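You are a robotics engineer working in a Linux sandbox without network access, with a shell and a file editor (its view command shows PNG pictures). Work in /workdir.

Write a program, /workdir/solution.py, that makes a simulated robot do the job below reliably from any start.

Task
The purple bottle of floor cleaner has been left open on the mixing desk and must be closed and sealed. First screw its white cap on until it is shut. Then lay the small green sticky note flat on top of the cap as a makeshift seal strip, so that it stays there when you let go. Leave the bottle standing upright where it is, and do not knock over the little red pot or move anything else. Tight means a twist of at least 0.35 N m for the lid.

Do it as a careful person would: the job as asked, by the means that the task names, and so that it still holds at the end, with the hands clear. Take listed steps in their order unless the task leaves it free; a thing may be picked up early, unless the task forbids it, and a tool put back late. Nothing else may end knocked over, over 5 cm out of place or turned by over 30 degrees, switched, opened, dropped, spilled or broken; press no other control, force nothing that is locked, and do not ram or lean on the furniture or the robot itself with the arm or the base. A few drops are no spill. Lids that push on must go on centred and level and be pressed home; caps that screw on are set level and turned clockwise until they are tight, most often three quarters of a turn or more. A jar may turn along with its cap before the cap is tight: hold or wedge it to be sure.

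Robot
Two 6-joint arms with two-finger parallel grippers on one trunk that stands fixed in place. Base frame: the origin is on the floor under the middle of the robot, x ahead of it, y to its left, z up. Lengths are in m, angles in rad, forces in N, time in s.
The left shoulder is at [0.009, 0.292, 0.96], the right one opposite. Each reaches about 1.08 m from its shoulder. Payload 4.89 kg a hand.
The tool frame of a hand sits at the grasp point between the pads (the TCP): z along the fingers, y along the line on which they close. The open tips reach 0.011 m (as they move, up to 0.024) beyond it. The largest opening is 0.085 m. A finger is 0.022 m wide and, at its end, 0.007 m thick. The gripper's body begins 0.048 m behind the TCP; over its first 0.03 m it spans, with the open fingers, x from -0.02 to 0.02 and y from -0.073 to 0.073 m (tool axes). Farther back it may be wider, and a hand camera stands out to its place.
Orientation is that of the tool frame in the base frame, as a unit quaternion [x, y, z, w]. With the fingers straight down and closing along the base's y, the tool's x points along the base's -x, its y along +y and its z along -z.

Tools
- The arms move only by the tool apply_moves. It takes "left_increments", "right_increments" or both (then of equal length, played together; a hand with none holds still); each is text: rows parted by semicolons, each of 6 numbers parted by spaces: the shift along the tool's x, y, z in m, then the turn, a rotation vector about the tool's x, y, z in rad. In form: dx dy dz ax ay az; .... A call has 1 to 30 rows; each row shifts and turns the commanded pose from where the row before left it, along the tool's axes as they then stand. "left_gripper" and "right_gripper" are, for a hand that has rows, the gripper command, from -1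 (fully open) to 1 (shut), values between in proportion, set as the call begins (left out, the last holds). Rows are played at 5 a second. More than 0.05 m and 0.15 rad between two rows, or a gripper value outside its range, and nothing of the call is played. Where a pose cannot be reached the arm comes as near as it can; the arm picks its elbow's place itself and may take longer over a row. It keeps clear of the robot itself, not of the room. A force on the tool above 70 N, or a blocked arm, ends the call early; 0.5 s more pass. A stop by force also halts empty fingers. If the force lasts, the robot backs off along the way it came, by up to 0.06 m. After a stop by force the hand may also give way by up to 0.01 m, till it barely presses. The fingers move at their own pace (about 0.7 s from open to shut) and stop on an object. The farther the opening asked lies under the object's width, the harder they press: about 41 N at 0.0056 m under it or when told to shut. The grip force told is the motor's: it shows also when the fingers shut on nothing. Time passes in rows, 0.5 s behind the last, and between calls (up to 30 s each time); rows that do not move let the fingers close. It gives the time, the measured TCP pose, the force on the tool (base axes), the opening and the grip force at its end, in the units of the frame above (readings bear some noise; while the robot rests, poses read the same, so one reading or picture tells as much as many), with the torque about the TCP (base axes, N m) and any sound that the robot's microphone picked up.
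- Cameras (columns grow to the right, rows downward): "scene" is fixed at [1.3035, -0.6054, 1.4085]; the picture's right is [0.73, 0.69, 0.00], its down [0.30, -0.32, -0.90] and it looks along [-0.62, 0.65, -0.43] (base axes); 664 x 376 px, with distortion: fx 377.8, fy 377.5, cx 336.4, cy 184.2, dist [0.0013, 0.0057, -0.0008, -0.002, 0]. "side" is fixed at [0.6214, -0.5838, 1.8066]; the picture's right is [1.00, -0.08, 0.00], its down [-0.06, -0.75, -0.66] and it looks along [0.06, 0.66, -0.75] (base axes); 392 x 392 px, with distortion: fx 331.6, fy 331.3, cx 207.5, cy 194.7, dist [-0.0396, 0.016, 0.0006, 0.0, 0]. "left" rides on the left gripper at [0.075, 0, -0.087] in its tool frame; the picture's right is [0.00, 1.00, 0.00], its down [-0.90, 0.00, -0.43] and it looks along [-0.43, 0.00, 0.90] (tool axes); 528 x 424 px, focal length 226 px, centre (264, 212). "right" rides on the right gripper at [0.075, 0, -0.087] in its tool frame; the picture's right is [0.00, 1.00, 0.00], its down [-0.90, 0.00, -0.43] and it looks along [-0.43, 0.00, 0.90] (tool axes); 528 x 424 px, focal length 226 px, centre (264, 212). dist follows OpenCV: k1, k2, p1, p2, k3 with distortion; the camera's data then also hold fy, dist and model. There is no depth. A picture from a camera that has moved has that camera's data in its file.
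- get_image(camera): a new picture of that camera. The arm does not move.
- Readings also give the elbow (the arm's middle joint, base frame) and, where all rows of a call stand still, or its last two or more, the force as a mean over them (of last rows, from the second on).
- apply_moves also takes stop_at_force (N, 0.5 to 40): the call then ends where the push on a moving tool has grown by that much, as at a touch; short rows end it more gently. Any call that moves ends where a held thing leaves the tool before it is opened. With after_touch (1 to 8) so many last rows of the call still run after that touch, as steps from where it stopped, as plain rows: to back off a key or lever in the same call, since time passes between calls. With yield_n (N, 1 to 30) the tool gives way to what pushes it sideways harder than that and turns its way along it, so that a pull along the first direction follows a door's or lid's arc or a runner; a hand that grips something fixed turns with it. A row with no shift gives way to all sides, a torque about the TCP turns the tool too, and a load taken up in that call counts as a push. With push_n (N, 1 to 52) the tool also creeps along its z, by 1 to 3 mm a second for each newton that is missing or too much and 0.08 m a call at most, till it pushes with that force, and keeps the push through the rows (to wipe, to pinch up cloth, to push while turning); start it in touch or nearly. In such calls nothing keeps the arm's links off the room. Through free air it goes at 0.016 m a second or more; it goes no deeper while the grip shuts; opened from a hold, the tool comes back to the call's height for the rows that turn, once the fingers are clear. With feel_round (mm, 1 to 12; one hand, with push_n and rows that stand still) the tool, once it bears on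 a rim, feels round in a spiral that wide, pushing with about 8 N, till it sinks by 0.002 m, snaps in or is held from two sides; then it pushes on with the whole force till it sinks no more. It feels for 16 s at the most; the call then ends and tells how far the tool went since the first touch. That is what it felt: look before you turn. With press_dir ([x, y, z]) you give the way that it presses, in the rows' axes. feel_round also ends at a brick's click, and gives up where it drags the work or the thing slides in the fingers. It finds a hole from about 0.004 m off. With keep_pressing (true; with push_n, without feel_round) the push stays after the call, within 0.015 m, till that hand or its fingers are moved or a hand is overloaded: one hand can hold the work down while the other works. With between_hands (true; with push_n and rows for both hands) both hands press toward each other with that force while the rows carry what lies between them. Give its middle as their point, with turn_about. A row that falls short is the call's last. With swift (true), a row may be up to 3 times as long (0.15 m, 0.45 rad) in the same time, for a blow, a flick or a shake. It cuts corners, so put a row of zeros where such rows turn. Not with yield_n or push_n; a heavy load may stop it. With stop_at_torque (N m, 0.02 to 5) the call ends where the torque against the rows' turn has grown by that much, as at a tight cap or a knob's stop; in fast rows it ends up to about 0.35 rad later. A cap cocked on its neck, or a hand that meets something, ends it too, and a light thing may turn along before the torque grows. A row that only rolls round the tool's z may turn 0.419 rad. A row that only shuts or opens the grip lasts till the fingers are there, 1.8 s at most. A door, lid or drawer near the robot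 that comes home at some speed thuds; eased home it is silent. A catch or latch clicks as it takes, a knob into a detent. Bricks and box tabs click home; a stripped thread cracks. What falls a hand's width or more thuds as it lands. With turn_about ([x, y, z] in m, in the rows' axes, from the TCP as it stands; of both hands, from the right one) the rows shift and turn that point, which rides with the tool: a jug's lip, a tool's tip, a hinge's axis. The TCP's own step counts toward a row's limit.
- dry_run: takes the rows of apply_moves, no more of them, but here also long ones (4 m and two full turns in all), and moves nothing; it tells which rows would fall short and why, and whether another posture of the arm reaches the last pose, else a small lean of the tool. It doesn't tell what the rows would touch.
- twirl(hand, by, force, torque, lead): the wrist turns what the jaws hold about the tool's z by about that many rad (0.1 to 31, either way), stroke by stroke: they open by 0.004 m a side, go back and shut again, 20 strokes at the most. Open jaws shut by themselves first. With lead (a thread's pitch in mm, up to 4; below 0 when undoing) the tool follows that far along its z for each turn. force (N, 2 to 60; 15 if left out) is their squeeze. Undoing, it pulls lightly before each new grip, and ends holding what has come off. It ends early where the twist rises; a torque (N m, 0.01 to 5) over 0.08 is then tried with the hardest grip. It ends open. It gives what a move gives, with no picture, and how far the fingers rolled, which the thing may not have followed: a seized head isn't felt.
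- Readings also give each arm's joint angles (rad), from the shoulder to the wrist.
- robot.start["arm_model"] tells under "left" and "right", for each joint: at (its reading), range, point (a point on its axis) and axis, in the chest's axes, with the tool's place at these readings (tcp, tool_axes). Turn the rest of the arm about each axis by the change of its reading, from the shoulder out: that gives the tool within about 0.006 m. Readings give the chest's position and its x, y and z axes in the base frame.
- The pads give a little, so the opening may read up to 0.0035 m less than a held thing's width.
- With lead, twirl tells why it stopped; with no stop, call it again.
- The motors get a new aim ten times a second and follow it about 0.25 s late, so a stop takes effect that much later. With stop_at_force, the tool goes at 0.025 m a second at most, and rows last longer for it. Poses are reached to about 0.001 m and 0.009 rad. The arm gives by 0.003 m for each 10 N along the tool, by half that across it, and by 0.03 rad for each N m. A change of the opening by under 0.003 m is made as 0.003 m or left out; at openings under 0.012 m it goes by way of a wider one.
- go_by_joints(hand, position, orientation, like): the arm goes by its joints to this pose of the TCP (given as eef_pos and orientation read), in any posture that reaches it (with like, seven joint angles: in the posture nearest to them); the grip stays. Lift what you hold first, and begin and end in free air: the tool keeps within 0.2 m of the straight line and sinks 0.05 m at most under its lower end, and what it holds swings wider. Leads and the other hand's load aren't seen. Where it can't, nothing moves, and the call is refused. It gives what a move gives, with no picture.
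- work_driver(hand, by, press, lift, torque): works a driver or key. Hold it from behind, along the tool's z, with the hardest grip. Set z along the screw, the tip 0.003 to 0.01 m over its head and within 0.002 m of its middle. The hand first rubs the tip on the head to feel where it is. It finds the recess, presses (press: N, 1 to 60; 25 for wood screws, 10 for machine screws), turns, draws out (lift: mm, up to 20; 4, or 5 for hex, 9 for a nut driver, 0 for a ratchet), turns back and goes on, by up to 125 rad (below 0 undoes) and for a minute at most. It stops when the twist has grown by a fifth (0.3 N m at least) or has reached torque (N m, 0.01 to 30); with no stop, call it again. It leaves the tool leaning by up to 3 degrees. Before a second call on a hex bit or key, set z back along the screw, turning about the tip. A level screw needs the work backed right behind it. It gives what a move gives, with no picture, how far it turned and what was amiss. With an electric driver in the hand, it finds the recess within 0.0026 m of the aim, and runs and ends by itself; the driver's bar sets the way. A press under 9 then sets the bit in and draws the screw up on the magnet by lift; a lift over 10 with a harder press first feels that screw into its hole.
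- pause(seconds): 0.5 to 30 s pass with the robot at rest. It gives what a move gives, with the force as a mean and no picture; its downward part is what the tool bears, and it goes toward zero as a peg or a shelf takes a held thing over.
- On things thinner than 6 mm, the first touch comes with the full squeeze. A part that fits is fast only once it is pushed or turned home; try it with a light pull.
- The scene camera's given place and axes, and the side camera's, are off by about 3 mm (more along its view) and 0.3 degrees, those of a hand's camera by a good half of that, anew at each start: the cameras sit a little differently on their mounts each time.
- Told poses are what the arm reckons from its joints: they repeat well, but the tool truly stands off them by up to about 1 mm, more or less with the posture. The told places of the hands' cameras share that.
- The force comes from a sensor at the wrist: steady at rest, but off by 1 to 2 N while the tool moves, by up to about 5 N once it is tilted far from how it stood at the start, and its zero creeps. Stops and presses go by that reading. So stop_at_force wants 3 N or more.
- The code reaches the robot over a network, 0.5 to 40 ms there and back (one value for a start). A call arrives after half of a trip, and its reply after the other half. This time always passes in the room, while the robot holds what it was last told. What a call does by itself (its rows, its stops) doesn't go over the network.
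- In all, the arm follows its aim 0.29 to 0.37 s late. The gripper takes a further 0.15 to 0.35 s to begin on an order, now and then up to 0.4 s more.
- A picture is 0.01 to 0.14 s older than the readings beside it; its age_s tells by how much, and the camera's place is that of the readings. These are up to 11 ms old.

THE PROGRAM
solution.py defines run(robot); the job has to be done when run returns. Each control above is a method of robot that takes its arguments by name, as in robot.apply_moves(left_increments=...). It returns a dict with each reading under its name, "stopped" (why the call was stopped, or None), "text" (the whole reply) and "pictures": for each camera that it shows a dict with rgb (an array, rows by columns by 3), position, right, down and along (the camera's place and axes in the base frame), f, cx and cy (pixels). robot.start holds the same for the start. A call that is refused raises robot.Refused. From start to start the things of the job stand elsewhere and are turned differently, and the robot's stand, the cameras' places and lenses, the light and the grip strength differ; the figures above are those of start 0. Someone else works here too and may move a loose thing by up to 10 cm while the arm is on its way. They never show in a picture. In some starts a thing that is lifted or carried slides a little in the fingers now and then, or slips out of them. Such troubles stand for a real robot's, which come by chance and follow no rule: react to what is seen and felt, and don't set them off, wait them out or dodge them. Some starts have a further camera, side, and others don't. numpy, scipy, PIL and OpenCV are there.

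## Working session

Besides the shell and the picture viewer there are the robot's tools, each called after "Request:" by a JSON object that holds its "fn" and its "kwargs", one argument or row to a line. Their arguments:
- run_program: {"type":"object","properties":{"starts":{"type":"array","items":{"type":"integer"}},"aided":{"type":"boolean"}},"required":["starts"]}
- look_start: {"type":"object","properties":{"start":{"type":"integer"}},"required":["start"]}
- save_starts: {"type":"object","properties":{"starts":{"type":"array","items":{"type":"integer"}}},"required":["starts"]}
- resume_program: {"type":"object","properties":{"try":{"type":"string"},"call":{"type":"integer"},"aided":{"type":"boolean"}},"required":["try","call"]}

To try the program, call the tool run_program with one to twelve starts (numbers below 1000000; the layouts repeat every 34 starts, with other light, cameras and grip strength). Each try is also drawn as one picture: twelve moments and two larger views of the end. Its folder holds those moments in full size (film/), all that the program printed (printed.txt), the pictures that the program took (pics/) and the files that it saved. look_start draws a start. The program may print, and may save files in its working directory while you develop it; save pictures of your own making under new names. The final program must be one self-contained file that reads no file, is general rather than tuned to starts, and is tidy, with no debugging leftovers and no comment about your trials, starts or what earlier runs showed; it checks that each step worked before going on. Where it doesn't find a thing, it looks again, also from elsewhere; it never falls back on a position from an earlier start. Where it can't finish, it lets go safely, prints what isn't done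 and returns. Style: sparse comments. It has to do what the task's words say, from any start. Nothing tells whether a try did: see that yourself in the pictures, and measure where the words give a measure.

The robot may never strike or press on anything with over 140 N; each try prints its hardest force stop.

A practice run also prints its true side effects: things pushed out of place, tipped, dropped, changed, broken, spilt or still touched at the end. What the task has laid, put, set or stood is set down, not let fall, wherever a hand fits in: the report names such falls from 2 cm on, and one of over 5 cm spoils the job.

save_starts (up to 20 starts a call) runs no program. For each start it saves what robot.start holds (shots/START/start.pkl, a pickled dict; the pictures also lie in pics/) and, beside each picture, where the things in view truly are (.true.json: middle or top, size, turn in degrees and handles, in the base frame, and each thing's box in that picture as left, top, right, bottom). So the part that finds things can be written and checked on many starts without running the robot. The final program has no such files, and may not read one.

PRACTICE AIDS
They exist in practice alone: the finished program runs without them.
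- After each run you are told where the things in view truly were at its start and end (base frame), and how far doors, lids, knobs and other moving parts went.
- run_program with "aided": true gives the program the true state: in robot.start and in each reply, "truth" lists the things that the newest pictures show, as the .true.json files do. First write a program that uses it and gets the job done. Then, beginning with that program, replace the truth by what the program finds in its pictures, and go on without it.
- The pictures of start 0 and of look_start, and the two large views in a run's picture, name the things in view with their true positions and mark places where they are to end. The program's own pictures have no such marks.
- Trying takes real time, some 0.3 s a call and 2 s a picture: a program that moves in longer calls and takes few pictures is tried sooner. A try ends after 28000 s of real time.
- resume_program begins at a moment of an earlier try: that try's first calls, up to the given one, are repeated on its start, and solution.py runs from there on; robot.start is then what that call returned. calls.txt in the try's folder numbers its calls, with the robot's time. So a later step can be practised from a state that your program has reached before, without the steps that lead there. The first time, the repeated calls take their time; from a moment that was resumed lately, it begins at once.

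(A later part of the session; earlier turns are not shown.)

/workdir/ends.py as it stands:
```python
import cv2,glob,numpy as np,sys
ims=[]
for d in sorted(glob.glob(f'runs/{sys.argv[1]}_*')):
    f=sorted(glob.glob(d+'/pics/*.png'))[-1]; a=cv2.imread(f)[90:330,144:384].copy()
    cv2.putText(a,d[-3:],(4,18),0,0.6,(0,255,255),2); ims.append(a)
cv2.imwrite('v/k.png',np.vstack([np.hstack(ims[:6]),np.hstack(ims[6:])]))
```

Request:
{"fn": "run_program", "kwargs": {
  "starts": [292,293,294,295,296,298,300,301,304,305,333,308],
  "aided": false
}}

```text
start 292: the program ran to its end; ended at 306 s after 196 calls; force stops 0; side effects: none; picture: runs/064_start292/film.png
truly, at the start (base frame, m): cleaner bottle middle [0.8, 0.139, 0.968], turned 135.0 degrees; sticky note middle [0.7, 0.149, 0.894], turned -45.0 degrees; lid middle [0.926, -0.106, 0.853], turned -45.0 degrees; computer keyboard middle [0.537, 0.329, 0.851], turned -45.0 degrees; room fader middle [0.668, 0.496, 0.961], slid to 0.0357 (shut 0.0, open 0.085); guitar fader middle [0.706, 0.456, 0.96], slid to 0.034 (shut 0.0, open 0.085); bass fader middle [0.692, 0.48, 0.965], slid to 0.0425 (shut 0.0, open 0.085); overhead fader middle [0.648, 0.514, 0.96], slid to 0.034 (shut 0.0, open 0.085); keys fader middle [0.725, 0.435, 0.96], slid to 0.0323 (shut 0.0, open 0.085); tom fader middle [0.631, 0.536, 0.963], slid to 0.0382 (shut 0.0, open 0.085); hat fader middle [0.604, 0.548, 0.956], slid to 0.0255 (shut 0.0, open 0.085); pad fader middle [0.748, 0.419, 0.963], slid to 0.0382 (shut 0.0, open 0.085); desk mat middle [0.597, 0.296, 0.842], turned -45.0 degrees; vocal fader middle [0.77, 0.403, 0.965], slid to 0.0425 (shut 0.0, open 0.085); snare fader middle [0.592, 0.575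, 0.963], slid to 0.0382 (shut 0.0, open 0.085); backing fader middle [0.785, 0.379, 0.961], slid to 0.0357 (shut 0.0, open 0.085)
truly, at the end (base frame, m): cleaner bottle middle [0.8, 0.139, 0.968], turned 143.0 degrees; sticky note middle [0.8, 0.138, 1.096], turned -27.0 degrees; lid middle [0.8, 0.139, 1.084], turned 56.0 degrees; reverb fader middle [0.798, 0.353, 0.956], slid to 0.025 (shut 0.0, open 0.085); backing fader middle [0.785, 0.379, 0.961], slid to 0.0352 (shut 0.0, open 0.085); master fader middle [0.828, 0.344, 0.965], slid to 0.042 (shut 0.0, open 0.085); vocal fader middle [0.769, 0.402, 0.965], slid to 0.042 (shut 0.0, open 0.085); controller rewind button middle [0.85, 0.31, 0.956], slid to -0.0 (shut 0.0, open 0.003); pad fader middle [0.747, 0.419, 0.962], slid to 0.0377 (shut 0.0, open 0.085); controller stop button middle [0.87, 0.291, 0.956], slid to -0.0 (shut 0.0, open 0.003); keys fader middle [0.724, 0.435, 0.959], slid to 0.0318 (shut 0.0, open 0.085); controller play button middle [0.89, 0.271, 0.956], slid to -0.0 (shut 0.0, open 0.003); earplug pot middle [0.7, 0.15, 0.869], turned -45.0 degrees; reverb mute button middle [0.858, 0.414, 1.003], slid to -0.0 (shut 0.0, open 0.003); master mute button middle [0.878, 0.394, 1.003], slid to -0.0 (shut 0.0, open 0.003); backing mute button middle [0.839, 0.433, 1.003], slid to -0.0 (shut 0.0, open 0.003)
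truly, parts that move: room fader slides from 0 (shut) to 85 (open) mm: 35.7 at the start, 35.2 to 35.7 on the way, 35.2 at the end; guitar fader slides from 0 (shut) to 85 (open) mm: 34 at the start, 33.5 to 34 on the way, 33.5 at the end; bass fader slides from 0 (shut) to 85 (open) mm: 42.5 at the start, 42 to 42.5 on the way, 42 at the end; overhead fader slides from 0 (shut) to 85 (open) mm: 34 at the start, 33.5 to 34 on the way, 33.5 at the end; keys fader slides from 0 (shut) to 85 (open) mm: 32.3 at the start, 31.8 to 32.3 on the way, 31.8 at the end; tom fader slides from 0 (shut) to 85 (open) mm: 38.2 at the start, 37.8 to 38.2 on the way, 37.8 at the end; hat fader slides from 0 (shut) to 85 (open) mm: 25.5 at the start, 25 to 25.5 on the way, 25 at the end; pad fader slides from 0 (shut) to 85 (open) mm: 38.2 at the start, 37.7 to 38.2 on the way, 37.7 at the end
The cap is tight and the note lies on it.

start 293: the program ran to its end; ended at 318 s after 202 calls; force stops 0; side effects: none; picture: runs/064_start293/film.png
truly, at the start (base frame, m): cleaner bottle middle [0.892, 0.128, 0.968], turned 99.0 degrees; sticky note middle [0.771, 0.149, 0.894], turned -45.0 degrees; lid middle [0.997, -0.106, 0.853], turned -45.0 degrees; overhead fader middle [0.719, 0.514, 0.96], slid to 0.034 (shut 0.0, open 0.085); hat fader middle [0.675, 0.548, 0.956], slid to 0.0255 (shut 0.0, open 0.085); tom fader middle [0.702, 0.536, 0.963], slid to 0.0382 (shut 0.0, open 0.085); room fader middle [0.739, 0.496, 0.961], slid to 0.0357 (shut 0.0, open 0.085); snare fader middle [0.663, 0.575, 0.963], slid to 0.0382 (shut 0.0, open 0.085); bass fader middle [0.763, 0.48, 0.965], slid to 0.0425 (shut 0.0, open 0.085); guitar fader middle [0.777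, 0.456, 0.96], slid to 0.034 (shut 0.0, open 0.085); kick fader middle [0.642, 0.593, 0.961], slid to 0.0357 (shut 0.0, open 0.085); keys fader middle [0.795, 0.435, 0.96], slid to 0.0323 (shut 0.0, open 0.085); computer keyboard middle [0.607, 0.329, 0.851], turned -45.0 degrees; pad fader middle [0.819, 0.419, 0.963], slid to 0.0382 (shut 0.0, open 0.085); hat mute button middle [0.735, 0.608, 1.003], slid to -0.0 (shut 0.0, open 0.003); snare mute button middle [0.715, 0.627, 1.003], slid to -0.0 (shut 0.0, open 0.003)
truly, at the end (base frame, m): cleaner bottle middle [0.894, 0.125, 0.968], turned 114.0 degrees; sticky note middle [0.896, 0.125, 1.096], turned -27.0 degrees; lid middle [0.894, 0.125, 1.084], turned 74.0 degrees; reverb fader middle [0.869, 0.353, 0.956], slid to 0.025 (shut 0.0, open 0.085); master fader middle [0.899, 0.344, 0.965], slid to 0.042 (shut 0.0, open 0.085); controller rewind button middle [0.921, 0.31, 0.956], slid to -0.0 (shut 0.0, open 0.003); backing fader middle [0.856, 0.379, 0.961], slid to 0.0352 (shut 0.0, open 0.085); controller stop button middle [0.941, 0.291, 0.956], slid to -0.0 (shut 0.0, open 0.003); vocal fader middle [0.84, 0.402, 0.965], slid to 0.042 (shut 0.0, open 0.085); controller play button middle [0.96, 0.271, 0.956], slid to -0.0 (shut 0.0, open 0.003); pad fader middle [0.818, 0.419, 0.962], slid to 0.0377 (shut 0.0, open 0.085); jog wheel middle [0.99, 0.305, 0.986], turned to 0.0 degrees (shut 0.0, open 270.0); controller record button middle [0.98, 0.251, 0.956], slid to -0.0 (shut 0.0, open 0.003); master mute button middle [0.949, 0.394, 1.003], slid to -0.0 (shut 0.0, open 0.003); earplug pot middle [0.772, 0.149, 0.869], turned -46.0 degrees; reverb mute button middle [0.929, 0.414, 1.003], slid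 to -0.0 (shut 0.0, open 0.003)
truly, parts that move: overhead fader slides from 0 (shut) to 85 (open) mm: 34 at the start, 33.5 to 34 on the way, 33.5 at the end; hat fader slides from 0 (shut) to 85 (open) mm: 25.5 at the start, 25 to 25.5 on the way, 25 at the end; tom fader slides from 0 (shut) to 85 (open) mm: 38.2 at the start, 37.8 to 38.2 on the way, 37.8 at the end; room fader slides from 0 (shut) to 85 (open) mm: 35.7 at the start, 35.2 to 35.7 on the way, 35.2 at the end; snare fader slides from 0 (shut) to 85 (open) mm: 38.2 at the start, 37.8 to 38.2 on the way, 37.8 at the end; bass fader slides from 0 (shut) to 85 (open) mm: 42.5 at the start, 42 to 42.5 on the way, 42 at the end; guitar fader slides from 0 (shut) to 85 (open) mm: 34 at the start, 33.5 to 34 on the way, 33.5 at the end; kick fader slides from 0 (shut) to 85 (open) mm: 35.7 at the start, 35.2 to 35.7 on the way, 35.2 at the end
The cap is tight and the note lies on it.

start 294: the program ran to its end; ended at 297 s after 202 calls; force stops 0; side effects: none; picture: runs/064_start294/film.png
truly, at the start (base frame, m): cleaner bottle middle [0.805, -0.047, 0.968], turned 155.0 degrees; sticky note middle [0.735, 0.113, 0.894], turned -45.0 degrees; lid middle [0.962, -0.141, 0.853], turned -45.0 degrees; computer keyboard middle [0.572, 0.293, 0.851], turned -45.0 degrees
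truly, at the end (base frame, m): cleaner bottle middle [0.804, -0.048, 0.968], turned 148.0 degrees; sticky note middle [0.804, -0.048, 1.096], turned -39.0 degrees; lid middle [0.804, -0.048, 1.084], turned 53.0 degrees; earplug pot middle [0.735, 0.113, 0.869], turned -45.0 degrees; controller rewind button middle [0.886, 0.275, 0.956], slid to -0.0 (shut 0.0, open 0.003); controller stop button middle [0.905, 0.255, 0.956], slid to -0.0 (shut 0.0, open 0.003); controller play button middle [0.925, 0.235, 0.956], slid to -0.0 (shut 0.0, open 0.003); reverb fader middle [0.834, 0.318, 0.956], slid to 0.025 (shut 0.0, open 0.085); master fader middle [0.863, 0.308, 0.965], slid to 0.042 (shut 0.0, open 0.085); controller record button middle [0.945, 0.215, 0.956], slid to -0.0 (shut 0.0, open 0.003); backing fader middle [0.82, 0.343, 0.961], slid to 0.0352 (shut 0.0, open 0.085); jog wheel middle [0.955, 0.269, 0.986], turned to 0.0 degrees (shut 0.0, open 270.0); vocal fader middle [0.805, 0.367, 0.965], slid to 0.042 (shut 0.0, open 0.085); pad fader middle [0.783, 0.384, 0.962], slid to 0.0378 (shut 0.0, open 0.085); desk mat middle [0.633, 0.261, 0.842], turned -45.0 degrees; keys fader middle [0.76, 0.399, 0.959], slid to 0.0318 (shut 0.0, open 0.085)
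truly, parts that move: controller rewind button slides from 0 (shut) to 3 (open) mm: -0 at the start, -0 to -0 on the way, -0 at the end; reverb fader slides from 0 (shut) to 85 (open) mm: 25.5 at the start, 25 to 25.5 on the way, 25 at the end; controller stop button slides from 0 (shut) to 3 (open) mm: -0 at the start, -0 to -0 on the way, -0 at the end; master fader slides from 0 (shut) to 85 (open) mm: 42.5 at the start, 42 to 42.5 on the way, 42 at the end; controller play button slides from 0 (shut) to 3 (open) mm: -0 at the start, -0 to -0 on the way, -0 at the end; backing fader slides from 0 (shut) to 85 (open) mm: 35.7 at the start, 35.2 to 35.7 on the way, 35.2 at the end; controller record button slides from 0 (shut) to 3 (open) mm: -0 at the start, -0 to -0 on the way, -0 at the end; vocal fader slides from 0 (shut) to 85 (open) mm: 42.5 at the start, 42 to 42.5 on the way, 42 at the end
The cap is tight and the note lies on it.

start 295: the program ran to its end; ended at 300 s after 189 calls; force stops 0; side effects: none; picture: runs/064_start295/film.png
truly, at the start (base frame, m): cleaner bottle middle [0.91, -0.018, 0.968], turned -110.0 degrees; sticky note middle [0.735, 0.113, 0.894], turned -45.0 degrees; lid middle [0.962, -0.141, 0.853], turned -45.0 degrees; computer keyboard middle [0.572, 0.293, 0.851], turned -45.0 degrees
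truly, at the end (base frame, m): cleaner bottle middle [0.912, -0.019, 0.968], turned -109.0 degrees; sticky note middle [0.914, -0.019, 1.096], turned -34.0 degrees; lid middle [0.912, -0.019, 1.084], turned 57.0 degrees; controller record button middle [0.945, 0.215, 0.956], slid to -0.0 (shut 0.0, open 0.003); controller play button middle [0.925, 0.235, 0.956], slid to -0.0 (shut 0.0, open 0.003); controller stop button middle [0.905, 0.255, 0.956], slid to -0.0 (shut 0.0, open 0.003); controller rewind button middle [0.886, 0.275, 0.956], slid to -0.0 (shut 0.0, open 0.003); jog wheel middle [0.955, 0.269, 0.986], turned to 0.0 degrees (shut 0.0, open 270.0); earplug pot middle [0.737, 0.112, 0.869], turned -45.0 degrees; master fader middle [0.863, 0.308, 0.965], slid to 0.042 (shut 0.0, open 0.085); reverb fader middle [0.834, 0.318, 0.956], slid to 0.025 (shut 0.0, open 0.085); controller bounce button middle [1.003, 0.278, 1.007], slid to -0.0 (shut 0.0, open 0.003); controller click button middle [0.984, 0.298, 1.007], slid to -0.0 (shut 0.0, open 0.003); controller loop button middle [0.964, 0.318, 1.007], slid to -0.0 (shut 0.0, open 0.003); backing fader middle [0.82, 0.343, 0.961], slid to 0.0352 (shut 0.0, open 0.085); master mute button middle [0.913, 0.359, 1.003], slid to -0.0 (shut 0.0, open 0.003)
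truly, parts that move: controller play button slides from 0 (shut) to 3 (open) mm: -0 at the start, -0 to -0 on the way, -0 at the end; controller record button slides from 0 (shut) to 3 (open) mm: -0 at the start, -0 to -0 on the way, -0 at the end; controller stop button slides from 0 (shut) to 3 (open) mm: -0 at the start, -0 to -0 on the way, -0 at the end; controller rewind button slides from 0 (shut) to 3 (open) mm: -0 at the start, -0 to -0 on the way, -0 at the end; jog wheel turns from 0 (shut) to 270 (open) degrees: 0 at the start, 0 to 0 on the way, 0 at the end; master fader slides from 0 (shut) to 85 (open) mm: 42.5 at the start, 42 to 42.5 on the way, 42 at the end; reverb fader slides from 0 (shut) to 85 (open) mm: 25.5 at the start, 25 to 25.5 on the way, 25 at the end; controller bounce button slides from 0 (shut) to 3 (open) mm: -0 at the start, -0 to -0 on the way, -0 at the end
The cap is tight and the note lies on it.

start 296: the program ran to its end; ended at 386 s after 221 calls; force stops 0; side effects: none; picture: runs/064_start296/film.png
truly, at the start (base frame, m): cleaner bottle middle [0.898, 0.075, 0.968], turned -10.0 degrees; sticky note middle [0.771, 0.078, 0.894], turned -45.0 degrees; lid middle [0.997, -0.177, 0.853], turned -45.0 degrees; computer keyboard middle [0.607, 0.258, 0.851], turned -45.0 degrees
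truly, at the end (base frame, m): cleaner bottle middle [0.9, 0.073, 0.968], turned -26.0 degrees; sticky note middle [0.898, 0.072, 1.096], turned -29.0 degrees; lid middle [0.9, 0.073, 1.084], turned 59.0 degrees; reverb fader middle [0.869, 0.282, 0.956], slid to 0.0248 (shut 0.0, open 0.085); master fader middle [0.899, 0.273, 0.964], slid to 0.0418 (shut 0.0, open 0.085); backing fader middle [0.856, 0.308, 0.961], slid to 0.035 (shut 0.0, open 0.085); controller rewind button middle [0.921, 0.239, 0.956], slid to -0.0 (shut 0.0, open 0.003); vocal fader middle [0.84, 0.331, 0.964], slid to 0.0418 (shut 0.0, open 0.085); controller stop button middle [0.941, 0.22, 0.956], slid to -0.0 (shut 0.0, open 0.003); pad fader middle [0.818, 0.348, 0.962], slid to 0.0376 (shut 0.0, open 0.085); controller play button middle [0.961, 0.2, 0.956], slid to -0.0 (shut 0.0, open 0.003); master mute button middle [0.949, 0.323, 1.003], slid to -0.0 (shut 0.0, open 0.003); reverb mute button middle [0.929, 0.343, 1.003], slid to -0.0 (shut 0.0, open 0.003); jog wheel middle [0.99, 0.234, 0.986], turned to 0.0 degrees (shut 0.0, open 270.0); backing mute button middle [0.91, 0.362, 1.003], slid to -0.0 (shut 0.0, open 0.003); keys fader middle [0.795, 0.364, 0.959], slid to 0.0316 (shut 0.0, open 0.085)
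truly, parts that move: reverb fader slides from 0 (shut) to 85 (open) mm: 25.5 at the start, 24.8 to 25.5 on the way, 24.8 at the end; master fader slides from 0 (shut) to 85 (open) mm: 42.5 at the start, 41.8 to 42.5 on the way, 41.8 at the end; backing fader slides from 0 (shut) to 85 (open) mm: 35.7 at the start, 35 to 35.7 on the way, 35 at the end; vocal fader slides from 0 (shut) to 85 (open) mm: 42.5 at the start, 41.8 to 42.5 on the way, 41.8 at the end; controller rewind button slides from 0 (shut) to 3 (open) mm: -0 at the start, -0 to -0 on the way, -0 at the end; pad fader slides from 0 (shut) to 85 (open) mm: 38.2 at the start, 37.6 to 38.2 on the way, 37.6 at the end; controller stop button slides from 0 (shut) to 3 (open) mm: -0 at the start, -0 to -0 on the way, -0 at the end; keys fader slides from 0 (shut) to 85 (open) mm: 32.3 at the start, 31.6 to 32.3 on the way, 31.6 at the end
The cap is tight and the note lies on it.

start 298: the program ran to its end; ended at 282 s after 189 calls; force stops 0; side effects: none; picture: runs/064_start298/film.png
truly, at the start (base frame, m): cleaner bottle middle [0.806, -0.072, 0.968], turned 47.0 degrees; sticky note middle [0.771, 0.078, 0.894], turned -45.0 degrees; lid middle [0.997, -0.177, 0.853], turned -45.0 degrees
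truly, at the end (base frame, m): cleaner bottle middle [0.804, -0.071, 0.968], turned 47.0 degrees; sticky note middle [0.804, -0.072, 1.096], turned -40.0 degrees; lid middle [0.804, -0.071, 1.084], turned 56.0 degrees; earplug pot middle [0.771, 0.077, 0.869], turned -45.0 degrees; reverb fader middle [0.869, 0.282, 0.956], slid to 0.025 (shut 0.0, open 0.085); controller rewind button middle [0.921, 0.239, 0.956], slid to -0.0 (shut 0.0, open 0.003); master fader middle [0.899, 0.273, 0.965], slid to 0.042 (shut 0.0, open 0.085); controller stop button middle [0.941, 0.22, 0.956], slid to -0.0 (shut 0.0, open 0.003); backing fader middle [0.856, 0.308, 0.961], slid to 0.0352 (shut 0.0, open 0.085); controller play button middle [0.961, 0.2, 0.956], slid to -0.0 (shut 0.0, open 0.003); desk mat middle [0.668, 0.226, 0.842], turned -45.0 degrees; vocal fader middle [0.84, 0.331, 0.965], slid to 0.042 (shut 0.0, open 0.085); controller record button middle [0.98, 0.18, 0.956], slid to -0.0 (shut 0.0, open 0.003); pad fader middle [0.818, 0.348, 0.962], slid to 0.0378 (shut 0.0, open 0.085); jog wheel middle [0.99, 0.234, 0.986], turned to 0.0 degrees (shut 0.0, open 270.0); keys fader middle [0.795, 0.364, 0.959], slid to 0.0318 (shut 0.0, open 0.085)
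truly, parts that move: reverb fader slides from 0 (shut) to 85 (open) mm: 25.5 at the start, 25 to 25.5 on the way, 25 at the end; controller rewind button slides from 0 (shut) to 3 (open) mm: -0 at the start, -0 to -0 on the way, -0 at the end; master fader slides from 0 (shut) to 85 (open) mm: 42.5 at the start, 42 to 42.5 on the way, 42 at the end; controller stop button slides from 0 (shut) to 3 (open) mm: -0 at the start, -0 to -0 on the way, -0 at the end; backing fader slides from 0 (shut) to 85 (open) mm: 35.7 at the start, 35.2 to 35.7 on the way, 35.2 at the end; controller play button slides from 0 (shut) to 3 (open) mm: -0 at the start, -0 to -0 on the way, -0 at the end; controller record button slides from 0 (shut) to 3 (open) mm: -0 at the start, -0 to -0 on the way, -0 at the end; vocal fader slides from 0 (shut) to 85 (open) mm: 42.5 at the start, 42 to 42.5 on the way, 42 at the end
The cap is tight and the note lies on it.

start 300: the program ran to its end; ended at 292 s after 195 calls; force stops 0; side effects: none; picture: runs/064_start300/film.png
truly, at the start (base frame, m): cleaner bottle middle [0.832, -0.003, 0.968], turned -45.0 degrees; sticky note middle [0.771, 0.078, 0.894], turned -45.0 degrees; lid middle [0.997, -0.176, 0.853], turned -45.0 degrees; computer keyboard middle [0.607, 0.258, 0.851], turned -45.0 degrees
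truly, at the end (base frame, m): cleaner bottle middle [0.83, -0.004, 0.968], turned -42.0 degrees; sticky note middle [0.831, -0.003, 1.096], turned -35.0 degrees; lid middle [0.83, -0.004, 1.084], turned 63.0 degrees; earplug pot middle [0.771, 0.078, 0.869], turned -44.0 degrees; reverb fader middle [0.869, 0.283, 0.956], slid to 0.025 (shut 0.0, open 0.085); master fader middle [0.899, 0.273, 0.965], slid to 0.042 (shut 0.0, open 0.085); backing fader middle [0.856, 0.308, 0.961], slid to 0.0352 (shut 0.0, open 0.085); controller rewind button middle [0.921, 0.24, 0.956], slid to -0.0 (shut 0.0, open 0.003); vocal fader middle [0.84, 0.332, 0.965], slid to 0.042 (shut 0.0, open 0.085); controller stop button middle [0.941, 0.22, 0.956], slid to -0.0 (shut 0.0, open 0.003); pad fader middle [0.818, 0.349, 0.962], slid to 0.0378 (shut 0.0, open 0.085); controller play button middle [0.96, 0.2, 0.956], slid to -0.0 (shut 0.0, open 0.003); keys fader middle [0.795, 0.364, 0.959], slid to 0.0318 (shut 0.0, open 0.085); controller record button middle [0.98, 0.18, 0.956], slid to -0.0 (shut 0.0, open 0.003); jog wheel middle [0.99, 0.234, 0.986], turned to 0.0 degrees (shut 0.0, open 270.0); guitar fader middle [0.777, 0.385, 0.96], slid to 0.0335 (shut 0.0, open 0.085)
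truly, parts that move: reverb fader slides from 0 (shut) to 85 (open) mm: 25.5 at the start, 25 to 25.5 on the way, 25 at the end; master fader slides from 0 (shut) to 85 (open) mm: 42.5 at the start, 42 to 42.5 on the way, 42 at the end; backing fader slides from 0 (shut) to 85 (open) mm: 35.7 at the start, 35.2 to 35.7 on the way, 35.2 at the end; controller rewind button slides from 0 (shut) to 3 (open) mm: -0 at the start, -0 to -0 on the way, -0 at the end; vocal fader slides from 0 (shut) to 85 (open) mm: 42.5 at the start, 42 to 42.5 on the way, 42 at the end; controller stop button slides from 0 (shut) to 3 (open) mm: -0 at the start, -0 to -0 on the way, -0 at the end; pad fader slides from 0 (shut) to 85 (open) mm: 38.2 at the start, 37.8 to 38.2 on the way, 37.8 at the end; controller play button slides from 0 (shut) to 3 (open) mm: -0 at the start, -0 to -0 on the way, -0 at the end
The cap is tight and the note lies on it.

start 301: the program ran to its end; ended at 318 s after 191 calls; force stops 0; side effects: none; picture: runs/064_start301/film.png
truly, at the start (base frame, m): cleaner bottle middle [0.856, 0.006, 0.968], turned 93.0 degrees; sticky note middle [0.771, 0.148, 0.894], turned -45.0 degrees; lid middle [0.997, -0.106, 0.853], turned -45.0 degrees
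truly, at the end (base frame, m): cleaner bottle middle [0.855, 0.004, 0.968], turned 109.0 degrees; sticky note middle [0.854, 0.003, 1.096], turned -35.0 degrees; lid middle [0.855, 0.004, 1.084], turned 71.0 degrees; earplug pot middle [0.771, 0.149, 0.869], turned -45.0 degrees; controller stop button middle [0.941, 0.29, 0.956], slid to -0.0 (shut 0.0, open 0.003); controller rewind button middle [0.921, 0.31, 0.956], slid to -0.0 (shut 0.0, open 0.003); controller play button middle [0.961, 0.271, 0.956], slid to -0.0 (shut 0.0, open 0.003); reverb fader middle [0.869, 0.353, 0.956], slid to 0.0249 (shut 0.0, open 0.085); master fader middle [0.899, 0.344, 0.965], slid to 0.0419 (shut 0.0, open 0.085); controller record button middle [0.98, 0.251, 0.956], slid to -0.0 (shut 0.0, open 0.003); backing fader middle [0.856, 0.379, 0.961], slid to 0.0351 (shut 0.0, open 0.085); jog wheel middle [0.99, 0.304, 0.986], turned to 0.0 degrees (shut 0.0, open 270.0); vocal fader middle [0.84, 0.402, 0.965], slid to 0.0419 (shut 0.0, open 0.085); pad fader middle [0.818, 0.419, 0.962], slid to 0.0377 (shut 0.0, open 0.085); desk mat middle [0.668, 0.296, 0.842], turned -45.0 degrees; master mute button middle [0.949, 0.394, 1.003], slid to -0.0 (shut 0.0, open 0.003)
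truly, parts that move: controller rewind button slides from 0 (shut) to 3 (open) mm: -0 at the start, -0 to -0 on the way, -0 at the end; controller stop button slides from 0 (shut) to 3 (open) mm: -0 at the start, -0 to -0 on the way, -0 at the end; controller play button slides from 0 (shut) to 3 (open) mm: -0 at the start, -0 to -0 on the way, -0 at the end; reverb fader slides from 0 (shut) to 85 (open) mm: 25.5 at the start, 24.9 to 25.5 on the way, 24.9 at the end; master fader slides from 0 (shut) to 85 (open) mm: 42.5 at the start, 41.9 to 42.5 on the way, 41.9 at the end; controller record button slides from 0 (shut) to 3 (open) mm: -0 at the start, -0 to -0 on the way, -0 at the end; backing fader slides from 0 (shut) to 85 (open) mm: 35.7 at the start, 35.1 to 35.7 on the way, 35.1 at the end; jog wheel turns from 0 (shut) to 270 (open) degrees: 0 at the start, 0 to 0 on the way, 0 at the end
The cap is tight and the note lies on it.

start 304: the program ran to its end; ended at 362 s after 220 calls; force stops 0; side effects: none; picture: runs/064_start304/film.png
truly, at the start (base frame, m): cleaner bottle middle [0.807, -0.005, 0.968], turned -5.0 degrees; sticky note middle [0.735, 0.113, 0.894], turned -45.0 degrees; lid middle [0.962, -0.141, 0.853], turned -45.0 degrees
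truly, at the end (base frame, m): cleaner bottle middle [0.808, -0.004, 0.968], turned -37.0 degrees; sticky note middle [0.805, -0.005, 1.096], turned -36.0 degrees; lid middle [0.808, -0.004, 1.084], turned 23.0 degrees; earplug pot middle [0.738, 0.111, 0.869], turned -45.0 degrees; reverb fader middle [0.833, 0.318, 0.956], slid to 0.0249 (shut 0.0, open 0.085); controller rewind button middle [0.885, 0.275, 0.956], slid to -0.0 (shut 0.0, open 0.003); master fader middle [0.863, 0.309, 0.964], slid to 0.0419 (shut 0.0, open 0.085); controller stop button middle [0.905, 0.255, 0.956], slid to -0.0 (shut 0.0, open 0.003); controller play button middle [0.925, 0.236, 0.956], slid to -0.0 (shut 0.0, open 0.003); backing fader middle [0.82, 0.344, 0.961], slid to 0.0351 (shut 0.0, open 0.085); controller record button middle [0.945, 0.216, 0.956], slid to -0.0 (shut 0.0, open 0.003); vocal fader middle [0.805, 0.367, 0.964], slid to 0.0419 (shut 0.0, open 0.085); jog wheel middle [0.955, 0.269, 0.986], turned to 0.0 degrees (shut 0.0, open 270.0); pad fader middle [0.783, 0.384, 0.962], slid to 0.0376 (shut 0.0, open 0.085); keys fader middle [0.76, 0.4, 0.959], slid to 0.0317 (shut 0.0, open 0.085); master mute button middle [0.913, 0.359, 1.003], slid to -0.0 (shut 0.0, open 0.003)
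truly, parts that move: reverb fader slides from 0 (shut) to 85 (open) mm: 25.5 at the start, 24.9 to 25.5 on the way, 24.9 at the end; master fader slides from 0 (shut) to 85 (open) mm: 42.5 at the start, 41.9 to 42.5 on the way, 41.9 at the end; controller rewind button slides from 0 (shut) to 3 (open) mm: -0 at the start, -0 to -0 on the way, -0 at the end; backing fader slides from 0 (shut) to 85 (open) mm: 35.7 at the start, 35.1 to 35.7 on the way, 35.1 at the end; controller stop button slides from 0 (shut) to 3 (open) mm: -0 at the start, -0 to -0 on the way, -0 at the end; controller play button slides from 0 (shut) to 3 (open) mm: -0 at the start, -0 to -0 on the way, -0 at the end; vocal fader slides from 0 (shut) to 85 (open) mm: 42.5 at the start, 41.9 to 42.5 on the way, 41.9 at the end; pad fader slides from 0 (shut) to 85 (open) mm: 38.2 at the start, 37.6 to 38.2 on the way, 37.6 at the end
The cap is tight and the note lies on it.

start 305: the program ran to its end; ended at 307 s after 204 calls; force stops 0; side effects: none; picture: runs/064_start305/film.png
truly, at the start (base frame, m): cleaner bottle middle [0.918, 0.075, 0.968], turned -124.0 degrees; sticky note middle [0.7, 0.149, 0.894], turned -45.0 degrees; lid middle [0.926, -0.106, 0.853], turned -45.0 degrees
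truly, at the end (base frame, m): cleaner bottle middle [0.92, 0.075, 0.968], turned -121.0 degrees; sticky note middle [0.919, 0.075, 1.096], turned -30.0 degrees; lid middle [0.92, 0.075, 1.084], turned 57.0 degrees; controller play button middle [0.89, 0.271, 0.956], slid to -0.0 (shut 0.0, open 0.003); controller record button middle [0.91, 0.251, 0.956], slid to -0.0 (shut 0.0, open 0.003); controller stop button middle [0.87, 0.291, 0.956], slid to -0.0 (shut 0.0, open 0.003); jog wheel middle [0.919, 0.305, 0.986], turned to 0.0 degrees (shut 0.0, open 270.0); controller rewind button middle [0.85, 0.31, 0.956], slid to -0.0 (shut 0.0, open 0.003); master fader middle [0.828, 0.344, 0.965], slid to 0.042 (shut 0.0, open 0.085); controller click button middle [0.948, 0.334, 1.007], slid to -0.0 (shut 0.0, open 0.003); controller bounce button middle [0.968, 0.314, 1.007], slid to -0.0 (shut 0.0, open 0.003); controller loop button middle [0.928, 0.354, 1.007], slid to -0.0 (shut 0.0, open 0.003); reverb fader middle [0.798, 0.353, 0.956], slid to 0.025 (shut 0.0, open 0.085); controller mark button middle [0.966, 0.352, 1.023], slid to -0.0 (shut 0.0, open 0.003); controller undo button middle [0.986, 0.332, 1.023], slid to -0.0 (shut 0.0, open 0.003); controller save button middle [0.947, 0.372, 1.023], slid to -0.0 (shut 0.0, open 0.003)
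truly, parts that move: controller play button slides from 0 (shut) to 3 (open) mm: -0 at the start, -0 to -0 on the way, -0 at the end; controller record button slides from 0 (shut) to 3 (open) mm: -0 at the start, -0 to -0 on the way, -0 at the end; controller stop button slides from 0 (shut) to 3 (open) mm: -0 at the start, -0 to -0 on the way, -0 at the end; jog wheel turns from 0 (shut) to 270 (open) degrees: 0 at the start, 0 to 0 on the way, 0 at the end; controller rewind button slides from 0 (shut) to 3 (open) mm: -0 at the start, -0 to -0 on the way, -0 at the end; master fader slides from 0 (shut) to 85 (open) mm: 42.5 at the start, 42 to 42.5 on the way, 42 at the end; controller click button slides from 0 (shut) to 3 (open) mm: -0 at the start, -0 to -0 on the way, -0 at the end; reverb fader slides from 0 (shut) to 85 (open) mm: 25.5 at the start, 25 to 25.5 on the way, 25 at the end
The cap is tight and the note lies on it.

start 333: the program ran to its end; ended at 355 s after 224 calls; force stops 0; side effects: none; picture: runs/064_start333/film.png
truly, at the start (base frame, m): cleaner bottle middle [0.472, -0.484, 0.968], turned -168.0 degrees; sticky note middle [0.55, -0.39, 0.894], turned -90.0 degrees; lid middle [0.53, -0.73, 0.853], turned -90.0 degrees
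truly, at the end (base frame, m): cleaner bottle middle [0.47, -0.48, 0.968], turned -167.0 degrees; sticky note middle [0.47, -0.479, 1.096], turned -71.0 degrees; lid middle [0.47, -0.48, 1.084], turned 8.0 degrees; earplug pot middle [0.551, -0.387, 0.869], turned -90.0 degrees; desk mat middle [0.582, -0.213, 0.842], turned -90.0 degrees; reverb fader middle [0.764, -0.315, 0.956], slid to 0.0249 (shut 0.0, open 0.085); backing fader middle [0.773, -0.288, 0.961], slid to 0.0351 (shut 0.0, open 0.085); computer keyboard middle [0.562, -0.147, 0.851], turned -90.0 degrees; master fader middle [0.778, -0.343, 0.964], slid to 0.0419 (shut 0.0, open 0.085); controller rewind button middle [0.77, -0.382, 0.956], slid to -0.0 (shut 0.0, open 0.003); vocal fader middle [0.778, -0.26, 0.964], slid to 0.0419 (shut 0.0, open 0.085); controller stop button middle [0.77, -0.41, 0.956], slid to -0.0 (shut 0.0, open 0.003); pad fader middle [0.775, -0.233, 0.962], slid to 0.0376 (shut 0.0, open 0.085); controller play button middle [0.77, -0.438, 0.956], slid to -0.0 (shut 0.0, open 0.003); keys fader middle [0.77, -0.205, 0.959], slid to 0.0317 (shut 0.0, open 0.085)
truly, parts that move: reverb fader slides from 0 (shut) to 85 (open) mm: 25.5 at the start, 24.9 to 25.5 on the way, 24.9 at the end; backing fader slides from 0 (shut) to 85 (open) mm: 35.7 at the start, 35.1 to 35.7 on the way, 35.1 at the end; master fader slides from 0 (shut) to 85 (open) mm: 42.5 at the start, 41.9 to 42.5 on the way, 41.9 at the end; controller rewind button slides from 0 (shut) to 3 (open) mm: -0 at the start, -0 to -0 on the way, -0 at the end; vocal fader slides from 0 (shut) to 85 (open) mm: 42.5 at the start, 41.9 to 42.5 on the way, 41.9 at the end; pad fader slides from 0 (shut) to 85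 (open) mm: 38.2 at the start, 37.6 to 38.2 on the way, 37.6 at the end; controller stop button slides from 0 (shut) to 3 (open) mm: -0 at the start, -0 to -0 on the way, -0 at the end; keys fader slides from 0 (shut) to 85 (open) mm: 32.3 at the start, 31.7 to 32.3 on the way, 31.7 at the end
The cap is tight and the note lies on it.

start 308: the program ran to its end; ended at 532 s after 356 calls; force stops 0; side effects: none; picture: runs/064_start308/film.png
truly, at the start (base frame, m): cleaner bottle middle [1.015, 0.038, 0.968], turned 40.0 degrees; sticky note middle [0.806, 0.113, 0.894], turned -45.0 degrees; lid middle [1.032, -0.141, 0.853], turned -45.0 degrees
truly, at the end (base frame, m): cleaner bottle middle [1.006, 0.042, 0.968], turned 33.0 degrees; sticky note middle [1.005, 0.042, 1.096], turned -27.0 degrees; lid middle [1.006, 0.042, 1.084], turned 42.0 degrees; controller play button middle [0.996, 0.235, 0.956], slid to -0.0 (shut 0.0, open 0.003); controller stop button middle [0.976, 0.255, 0.956], slid to -0.0 (shut 0.0, open 0.003); controller record button middle [1.016, 0.216, 0.956], slid to -0.0 (shut 0.0, open 0.003); controller rewind button middle [0.956, 0.275, 0.956], slid to -0.0 (shut 0.0, open 0.003); jog wheel middle [1.025, 0.269, 0.986], turned to 0.0 degrees (shut 0.0, open 270.0); master fader middle [0.934, 0.308, 0.964], slid to 0.0414 (shut 0.0, open 0.085); reverb fader middle [0.904, 0.317, 0.956], slid to 0.0244 (shut 0.0, open 0.085); controller click button middle [1.054, 0.298, 1.007], slid to -0.0 (shut 0.0, open 0.003); controller loop button middle [1.035, 0.318, 1.007], slid to -0.0 (shut 0.0, open 0.003); controller bounce button middle [1.074, 0.278, 1.007], slid to -0.0 (shut 0.0, open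 0.003); backing fader middle [0.891, 0.343, 0.961], slid to 0.0346 (shut 0.0, open 0.085); master mute button middle [0.984, 0.359, 1.003], slid to -0.0 (shut 0.0, open 0.003); controller mark button middle [1.073, 0.316, 1.023], slid to -0.0 (shut 0.0, open 0.003)
truly, parts that move: controller play button slides from 0 (shut) to 3 (open) mm: -0 at the start, -0 to -0 on the way, -0 at the end; controller stop button slides from 0 (shut) to 3 (open) mm: -0 at the start, -0 to -0 on the way, -0 at the end; controller record button slides from 0 (shut) to 3 (open) mm: -0 at the start, -0 to -0 on the way, -0 at the end; controller rewind button slides from 0 (shut) to 3 (open) mm: -0 at the start, -0 to -0 on the way, -0 at the end; jog wheel turns from 0 (shut) to 270 (open) degrees: 0 at the start, 0 to 0 on the way, 0 at the end; master fader slides from 0 (shut) to 85 (open) mm: 42.5 at the start, 41.4 to 42.5 on the way, 41.4 at the end; reverb fader slides from 0 (shut) to 85 (open) mm: 25.5 at the start, 24.4 to 25.5 on the way, 24.4 at the end; controller click button slides from 0 (shut) to 3 (open) mm: -0 at the start, -0 to -0 on the way, -0 at the end
The cap is tight and the note lies on it.
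```

```bash
cd /workdir && python ends.py 064 && for d in runs/064_*; do echo "== $d"; cat $d/printed.txt | head -20; done
```

```text
== runs/064_start292
The cap is tight and the note lies on it.
== runs/064_start293
The cap is tight and the note lies on it.
== runs/064_start294
The cap is tight and the note lies on it.
== runs/064_start295
The cap is tight and the note lies on it.
== runs/064_start296
The cap is tight and the note lies on it.
== runs/064_start298
The cap is tight and the note lies on it.
== runs/064_start300
The cap is tight and the note lies on it.
== runs/064_start301
The cap is tight and the note lies on it.
== runs/064_start304
The cap is tight and the note lies on it.
== runs/064_start305
The cap is tight and the note lies on it.
== runs/064_start308
The cap is tight and the note lies on it.
== runs/064_start333
The cap is tight and the note lies on it.
```

View /workdir/v/k.png

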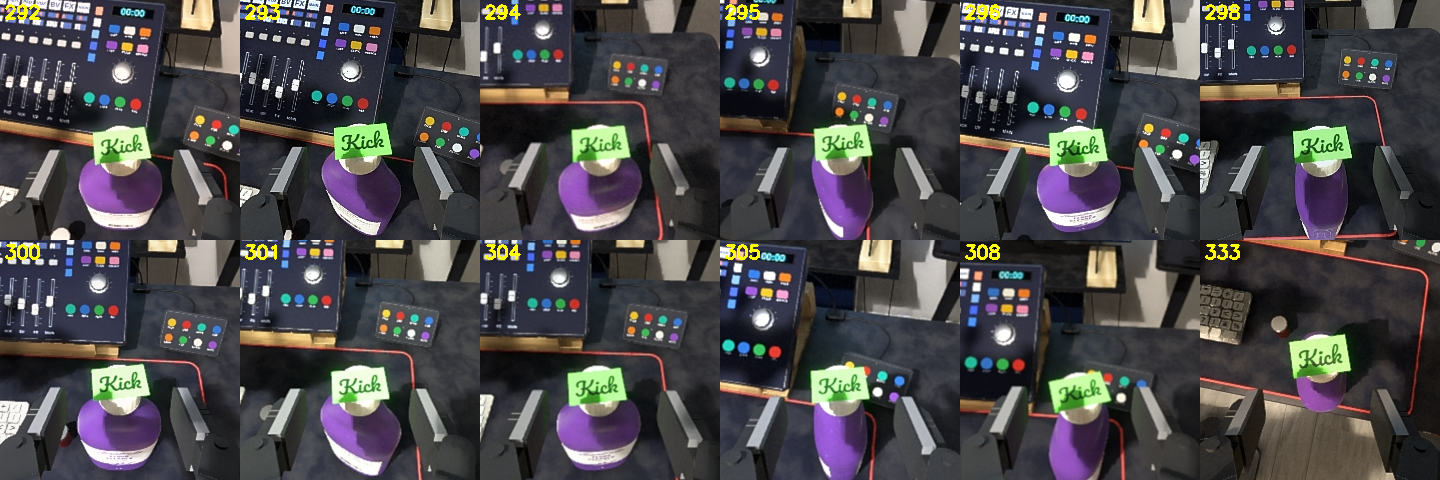

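```bash
cd /workdir && ls runs/064_start304 runs/064_start304/pics | head -80; sed -n 1,400p runs/064_start304/calls.txt | cut -c1-170 | head -150
```

```text
runs/064_start304:
calls.txt
film
film.png
pics
printed.txt
solution.py

runs/064_start304/pics:
000_left.json
000_left.png
000_right.json
000_right.png
000_scene.json
000_scene.png
000_side.json
000_side.png
003_left.json
003_left.png
007_right.json
007_right.png
012_left.json
012_left.png
014_left.json
014_left.png
032_right.json
032_right.png
034_right.json
034_right.png
042_right.json
042_right.png
044_right.json
044_right.png
053_right.json
053_right.png
061_right.json
061_right.png
084_right.json
084_right.png
100_right.json
100_right.png
114_right.json
114_right.png
128_right.json
128_right.png
142_right.json
142_right.png
159_right.json
159_right.png
176_right.json
176_right.png
186_right.json
186_right.png
206_left.json
206_left.png
208_left.json
208_left.png
214_right.json
214_right.png
216_right.json
216_right.png
220_left.json
220_left.png
222_left.json
222_left.png
235_right.json
235_right.png
237_right.json
237_right.png
243_right.json
243_right.png
255_right.json
255_right.png
1 2.5 s apply_moves
2 3.8 s apply_moves
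3 3.8 s get_image
4 5.9 s apply_moves
5 7.1 s apply_moves
6 7.1 s get_image
7 11.6 s apply_moves
8 12.5 s apply_moves
9 13.7 s apply_moves
10 13.8 s get_image
11 15.7 s apply_moves
12 15.8 s get_image
13 16.7 s apply_moves
14 19.4 s apply_moves
15 20.6 s apply_moves
16 22.0 s apply_moves
17 23.5 s apply_moves
18 24.9 s apply_moves
19 26.4 s apply_moves
20 27.8 s apply_moves
21 29.4 s apply_moves
22 31.7 s apply_moves
23 37.4 s apply_moves
24 38.9 s apply_moves
25 40.7 s apply_moves
26 40.7 s get_image
27 42.3 s apply_moves
28 42.3 s get_image
29 43.4 s apply_moves
30 44.7 s apply_moves
31 46.8 s apply_moves
32 47.7 s apply_moves
33 50.2 s apply_moves
34 50.2 s get_image
35 54.6 s apply_moves
36 54.7 s get_image
37 58.6 s apply_moves
38 60.1 s apply_moves
39 61.3 s apply_moves
40 63.2 s apply_moves
41 65.0 s apply_moves
42 66.3 s apply_moves
43 66.3 s get_image
44 67.9 s apply_moves
45 69.1 s apply_moves
46 76.4 s apply_moves
47 94.9 s apply_moves
48 97.2 s apply_moves
49 97.2 s get_image
50 98.7 s apply_moves
51 99.6 s apply_moves
52 100.8 s apply_moves
53 102.2 s apply_moves
54 103.7 s apply_moves
55 105.1 s apply_moves
56 106.6 s apply_moves
57 108.0 s apply_moves
58 109.5 s apply_moves
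59 110.9 s apply_moves
60 112.4 s apply_moves
61 113.8 s apply_moves
62 115.5 s apply_moves
63 117.7 s apply_moves
64 119.0 s apply_moves
65 121.6 s apply_moves
66 122.5 s apply_moves
67 124.9 s apply_moves
68 124.9 s get_image
69 126.2 s apply_moves
70 128.1 s apply_moves
71 129.7 s apply_moves
72 131.3 s apply_moves
73 133.6 s apply_moves
74 135.2 s apply_moves
75 136.9 s apply_moves
76 140.1 s apply_moves
77 140.9 s apply_moves
78 142.2 s apply_moves
79 143.0 s apply_moves
80 145.4 s apply_moves
81 145.5 s get_image
82 146.7 s apply_moves
83 148.8 s apply_moves
84 150.4 s apply_moves
85 152.1 s apply_moves
86 153.7 s apply_moves
87 155.3 s apply_moves
88 157.0 s apply_moves
89 159.4 s apply_moves
90 160.6 s apply_moves
91 161.5 s apply_moves
92 163.9 s apply_moves
93 163.9 s get_image
94 165.2 s apply_moves
95 167.1 s apply_moves
96 168.7 s apply_moves
97 170.3 s apply_moves
98 172.0 s apply_moves
99 173.6 s apply_moves
100 175.2 s apply_moves
101 177.7 s apply_moves
102 178.9 s apply_moves
103 179.7 s apply_moves
104 182.2 s apply_moves
105 182.2 s get_image
106 183.4 s apply_moves
107 185.5 s apply_moves
108 187.1 s apply_moves
109 188.8 s apply_moves
110 190.4 s apply_moves
111 192.1 s apply_moves
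112 193.7 s apply_moves
113 196.2 s apply_moves
114 197.4 s apply_moves
115 198.2 s apply_moves
116 200.7 s apply_moves
117 200.7 s get_image
118 201.9 s apply_moves
119 204.4 s apply_moves
120 205.2 s apply_moves
121 206.9 s apply_moves
122 208.5 s apply_moves
123 210.2 s apply_moves
124 211.8 s apply_moves
125 213.0 s apply_moves
126 215.3 s apply_moves
127 216.9 s apply_moves
128 219.5 s apply_moves
129 220.8 s apply_moves
130 221.6 s apply_moves
131 224.1 s apply_moves
132 224.1 s get_image
133 225.3 s apply_moves
134 227.2 s apply_moves
135 228.8 s apply_moves
136 230.5 s apply_moves
137 232.1 s apply_moves
138 233.7 s apply_moves
139 235.4 s apply_moves
140 237.0 s apply_moves
141 238.7 s apply_moves
142 240.3 s apply_moves
143 243.0 s apply_moves
144 244.3 s apply_moves
145 245.1 s apply_moves
146 247.6 s apply_moves
147 247.6 s get_image
148 248.8 s apply_moves
149 250.9 s apply_moves
150 252.5 s apply_moves
```

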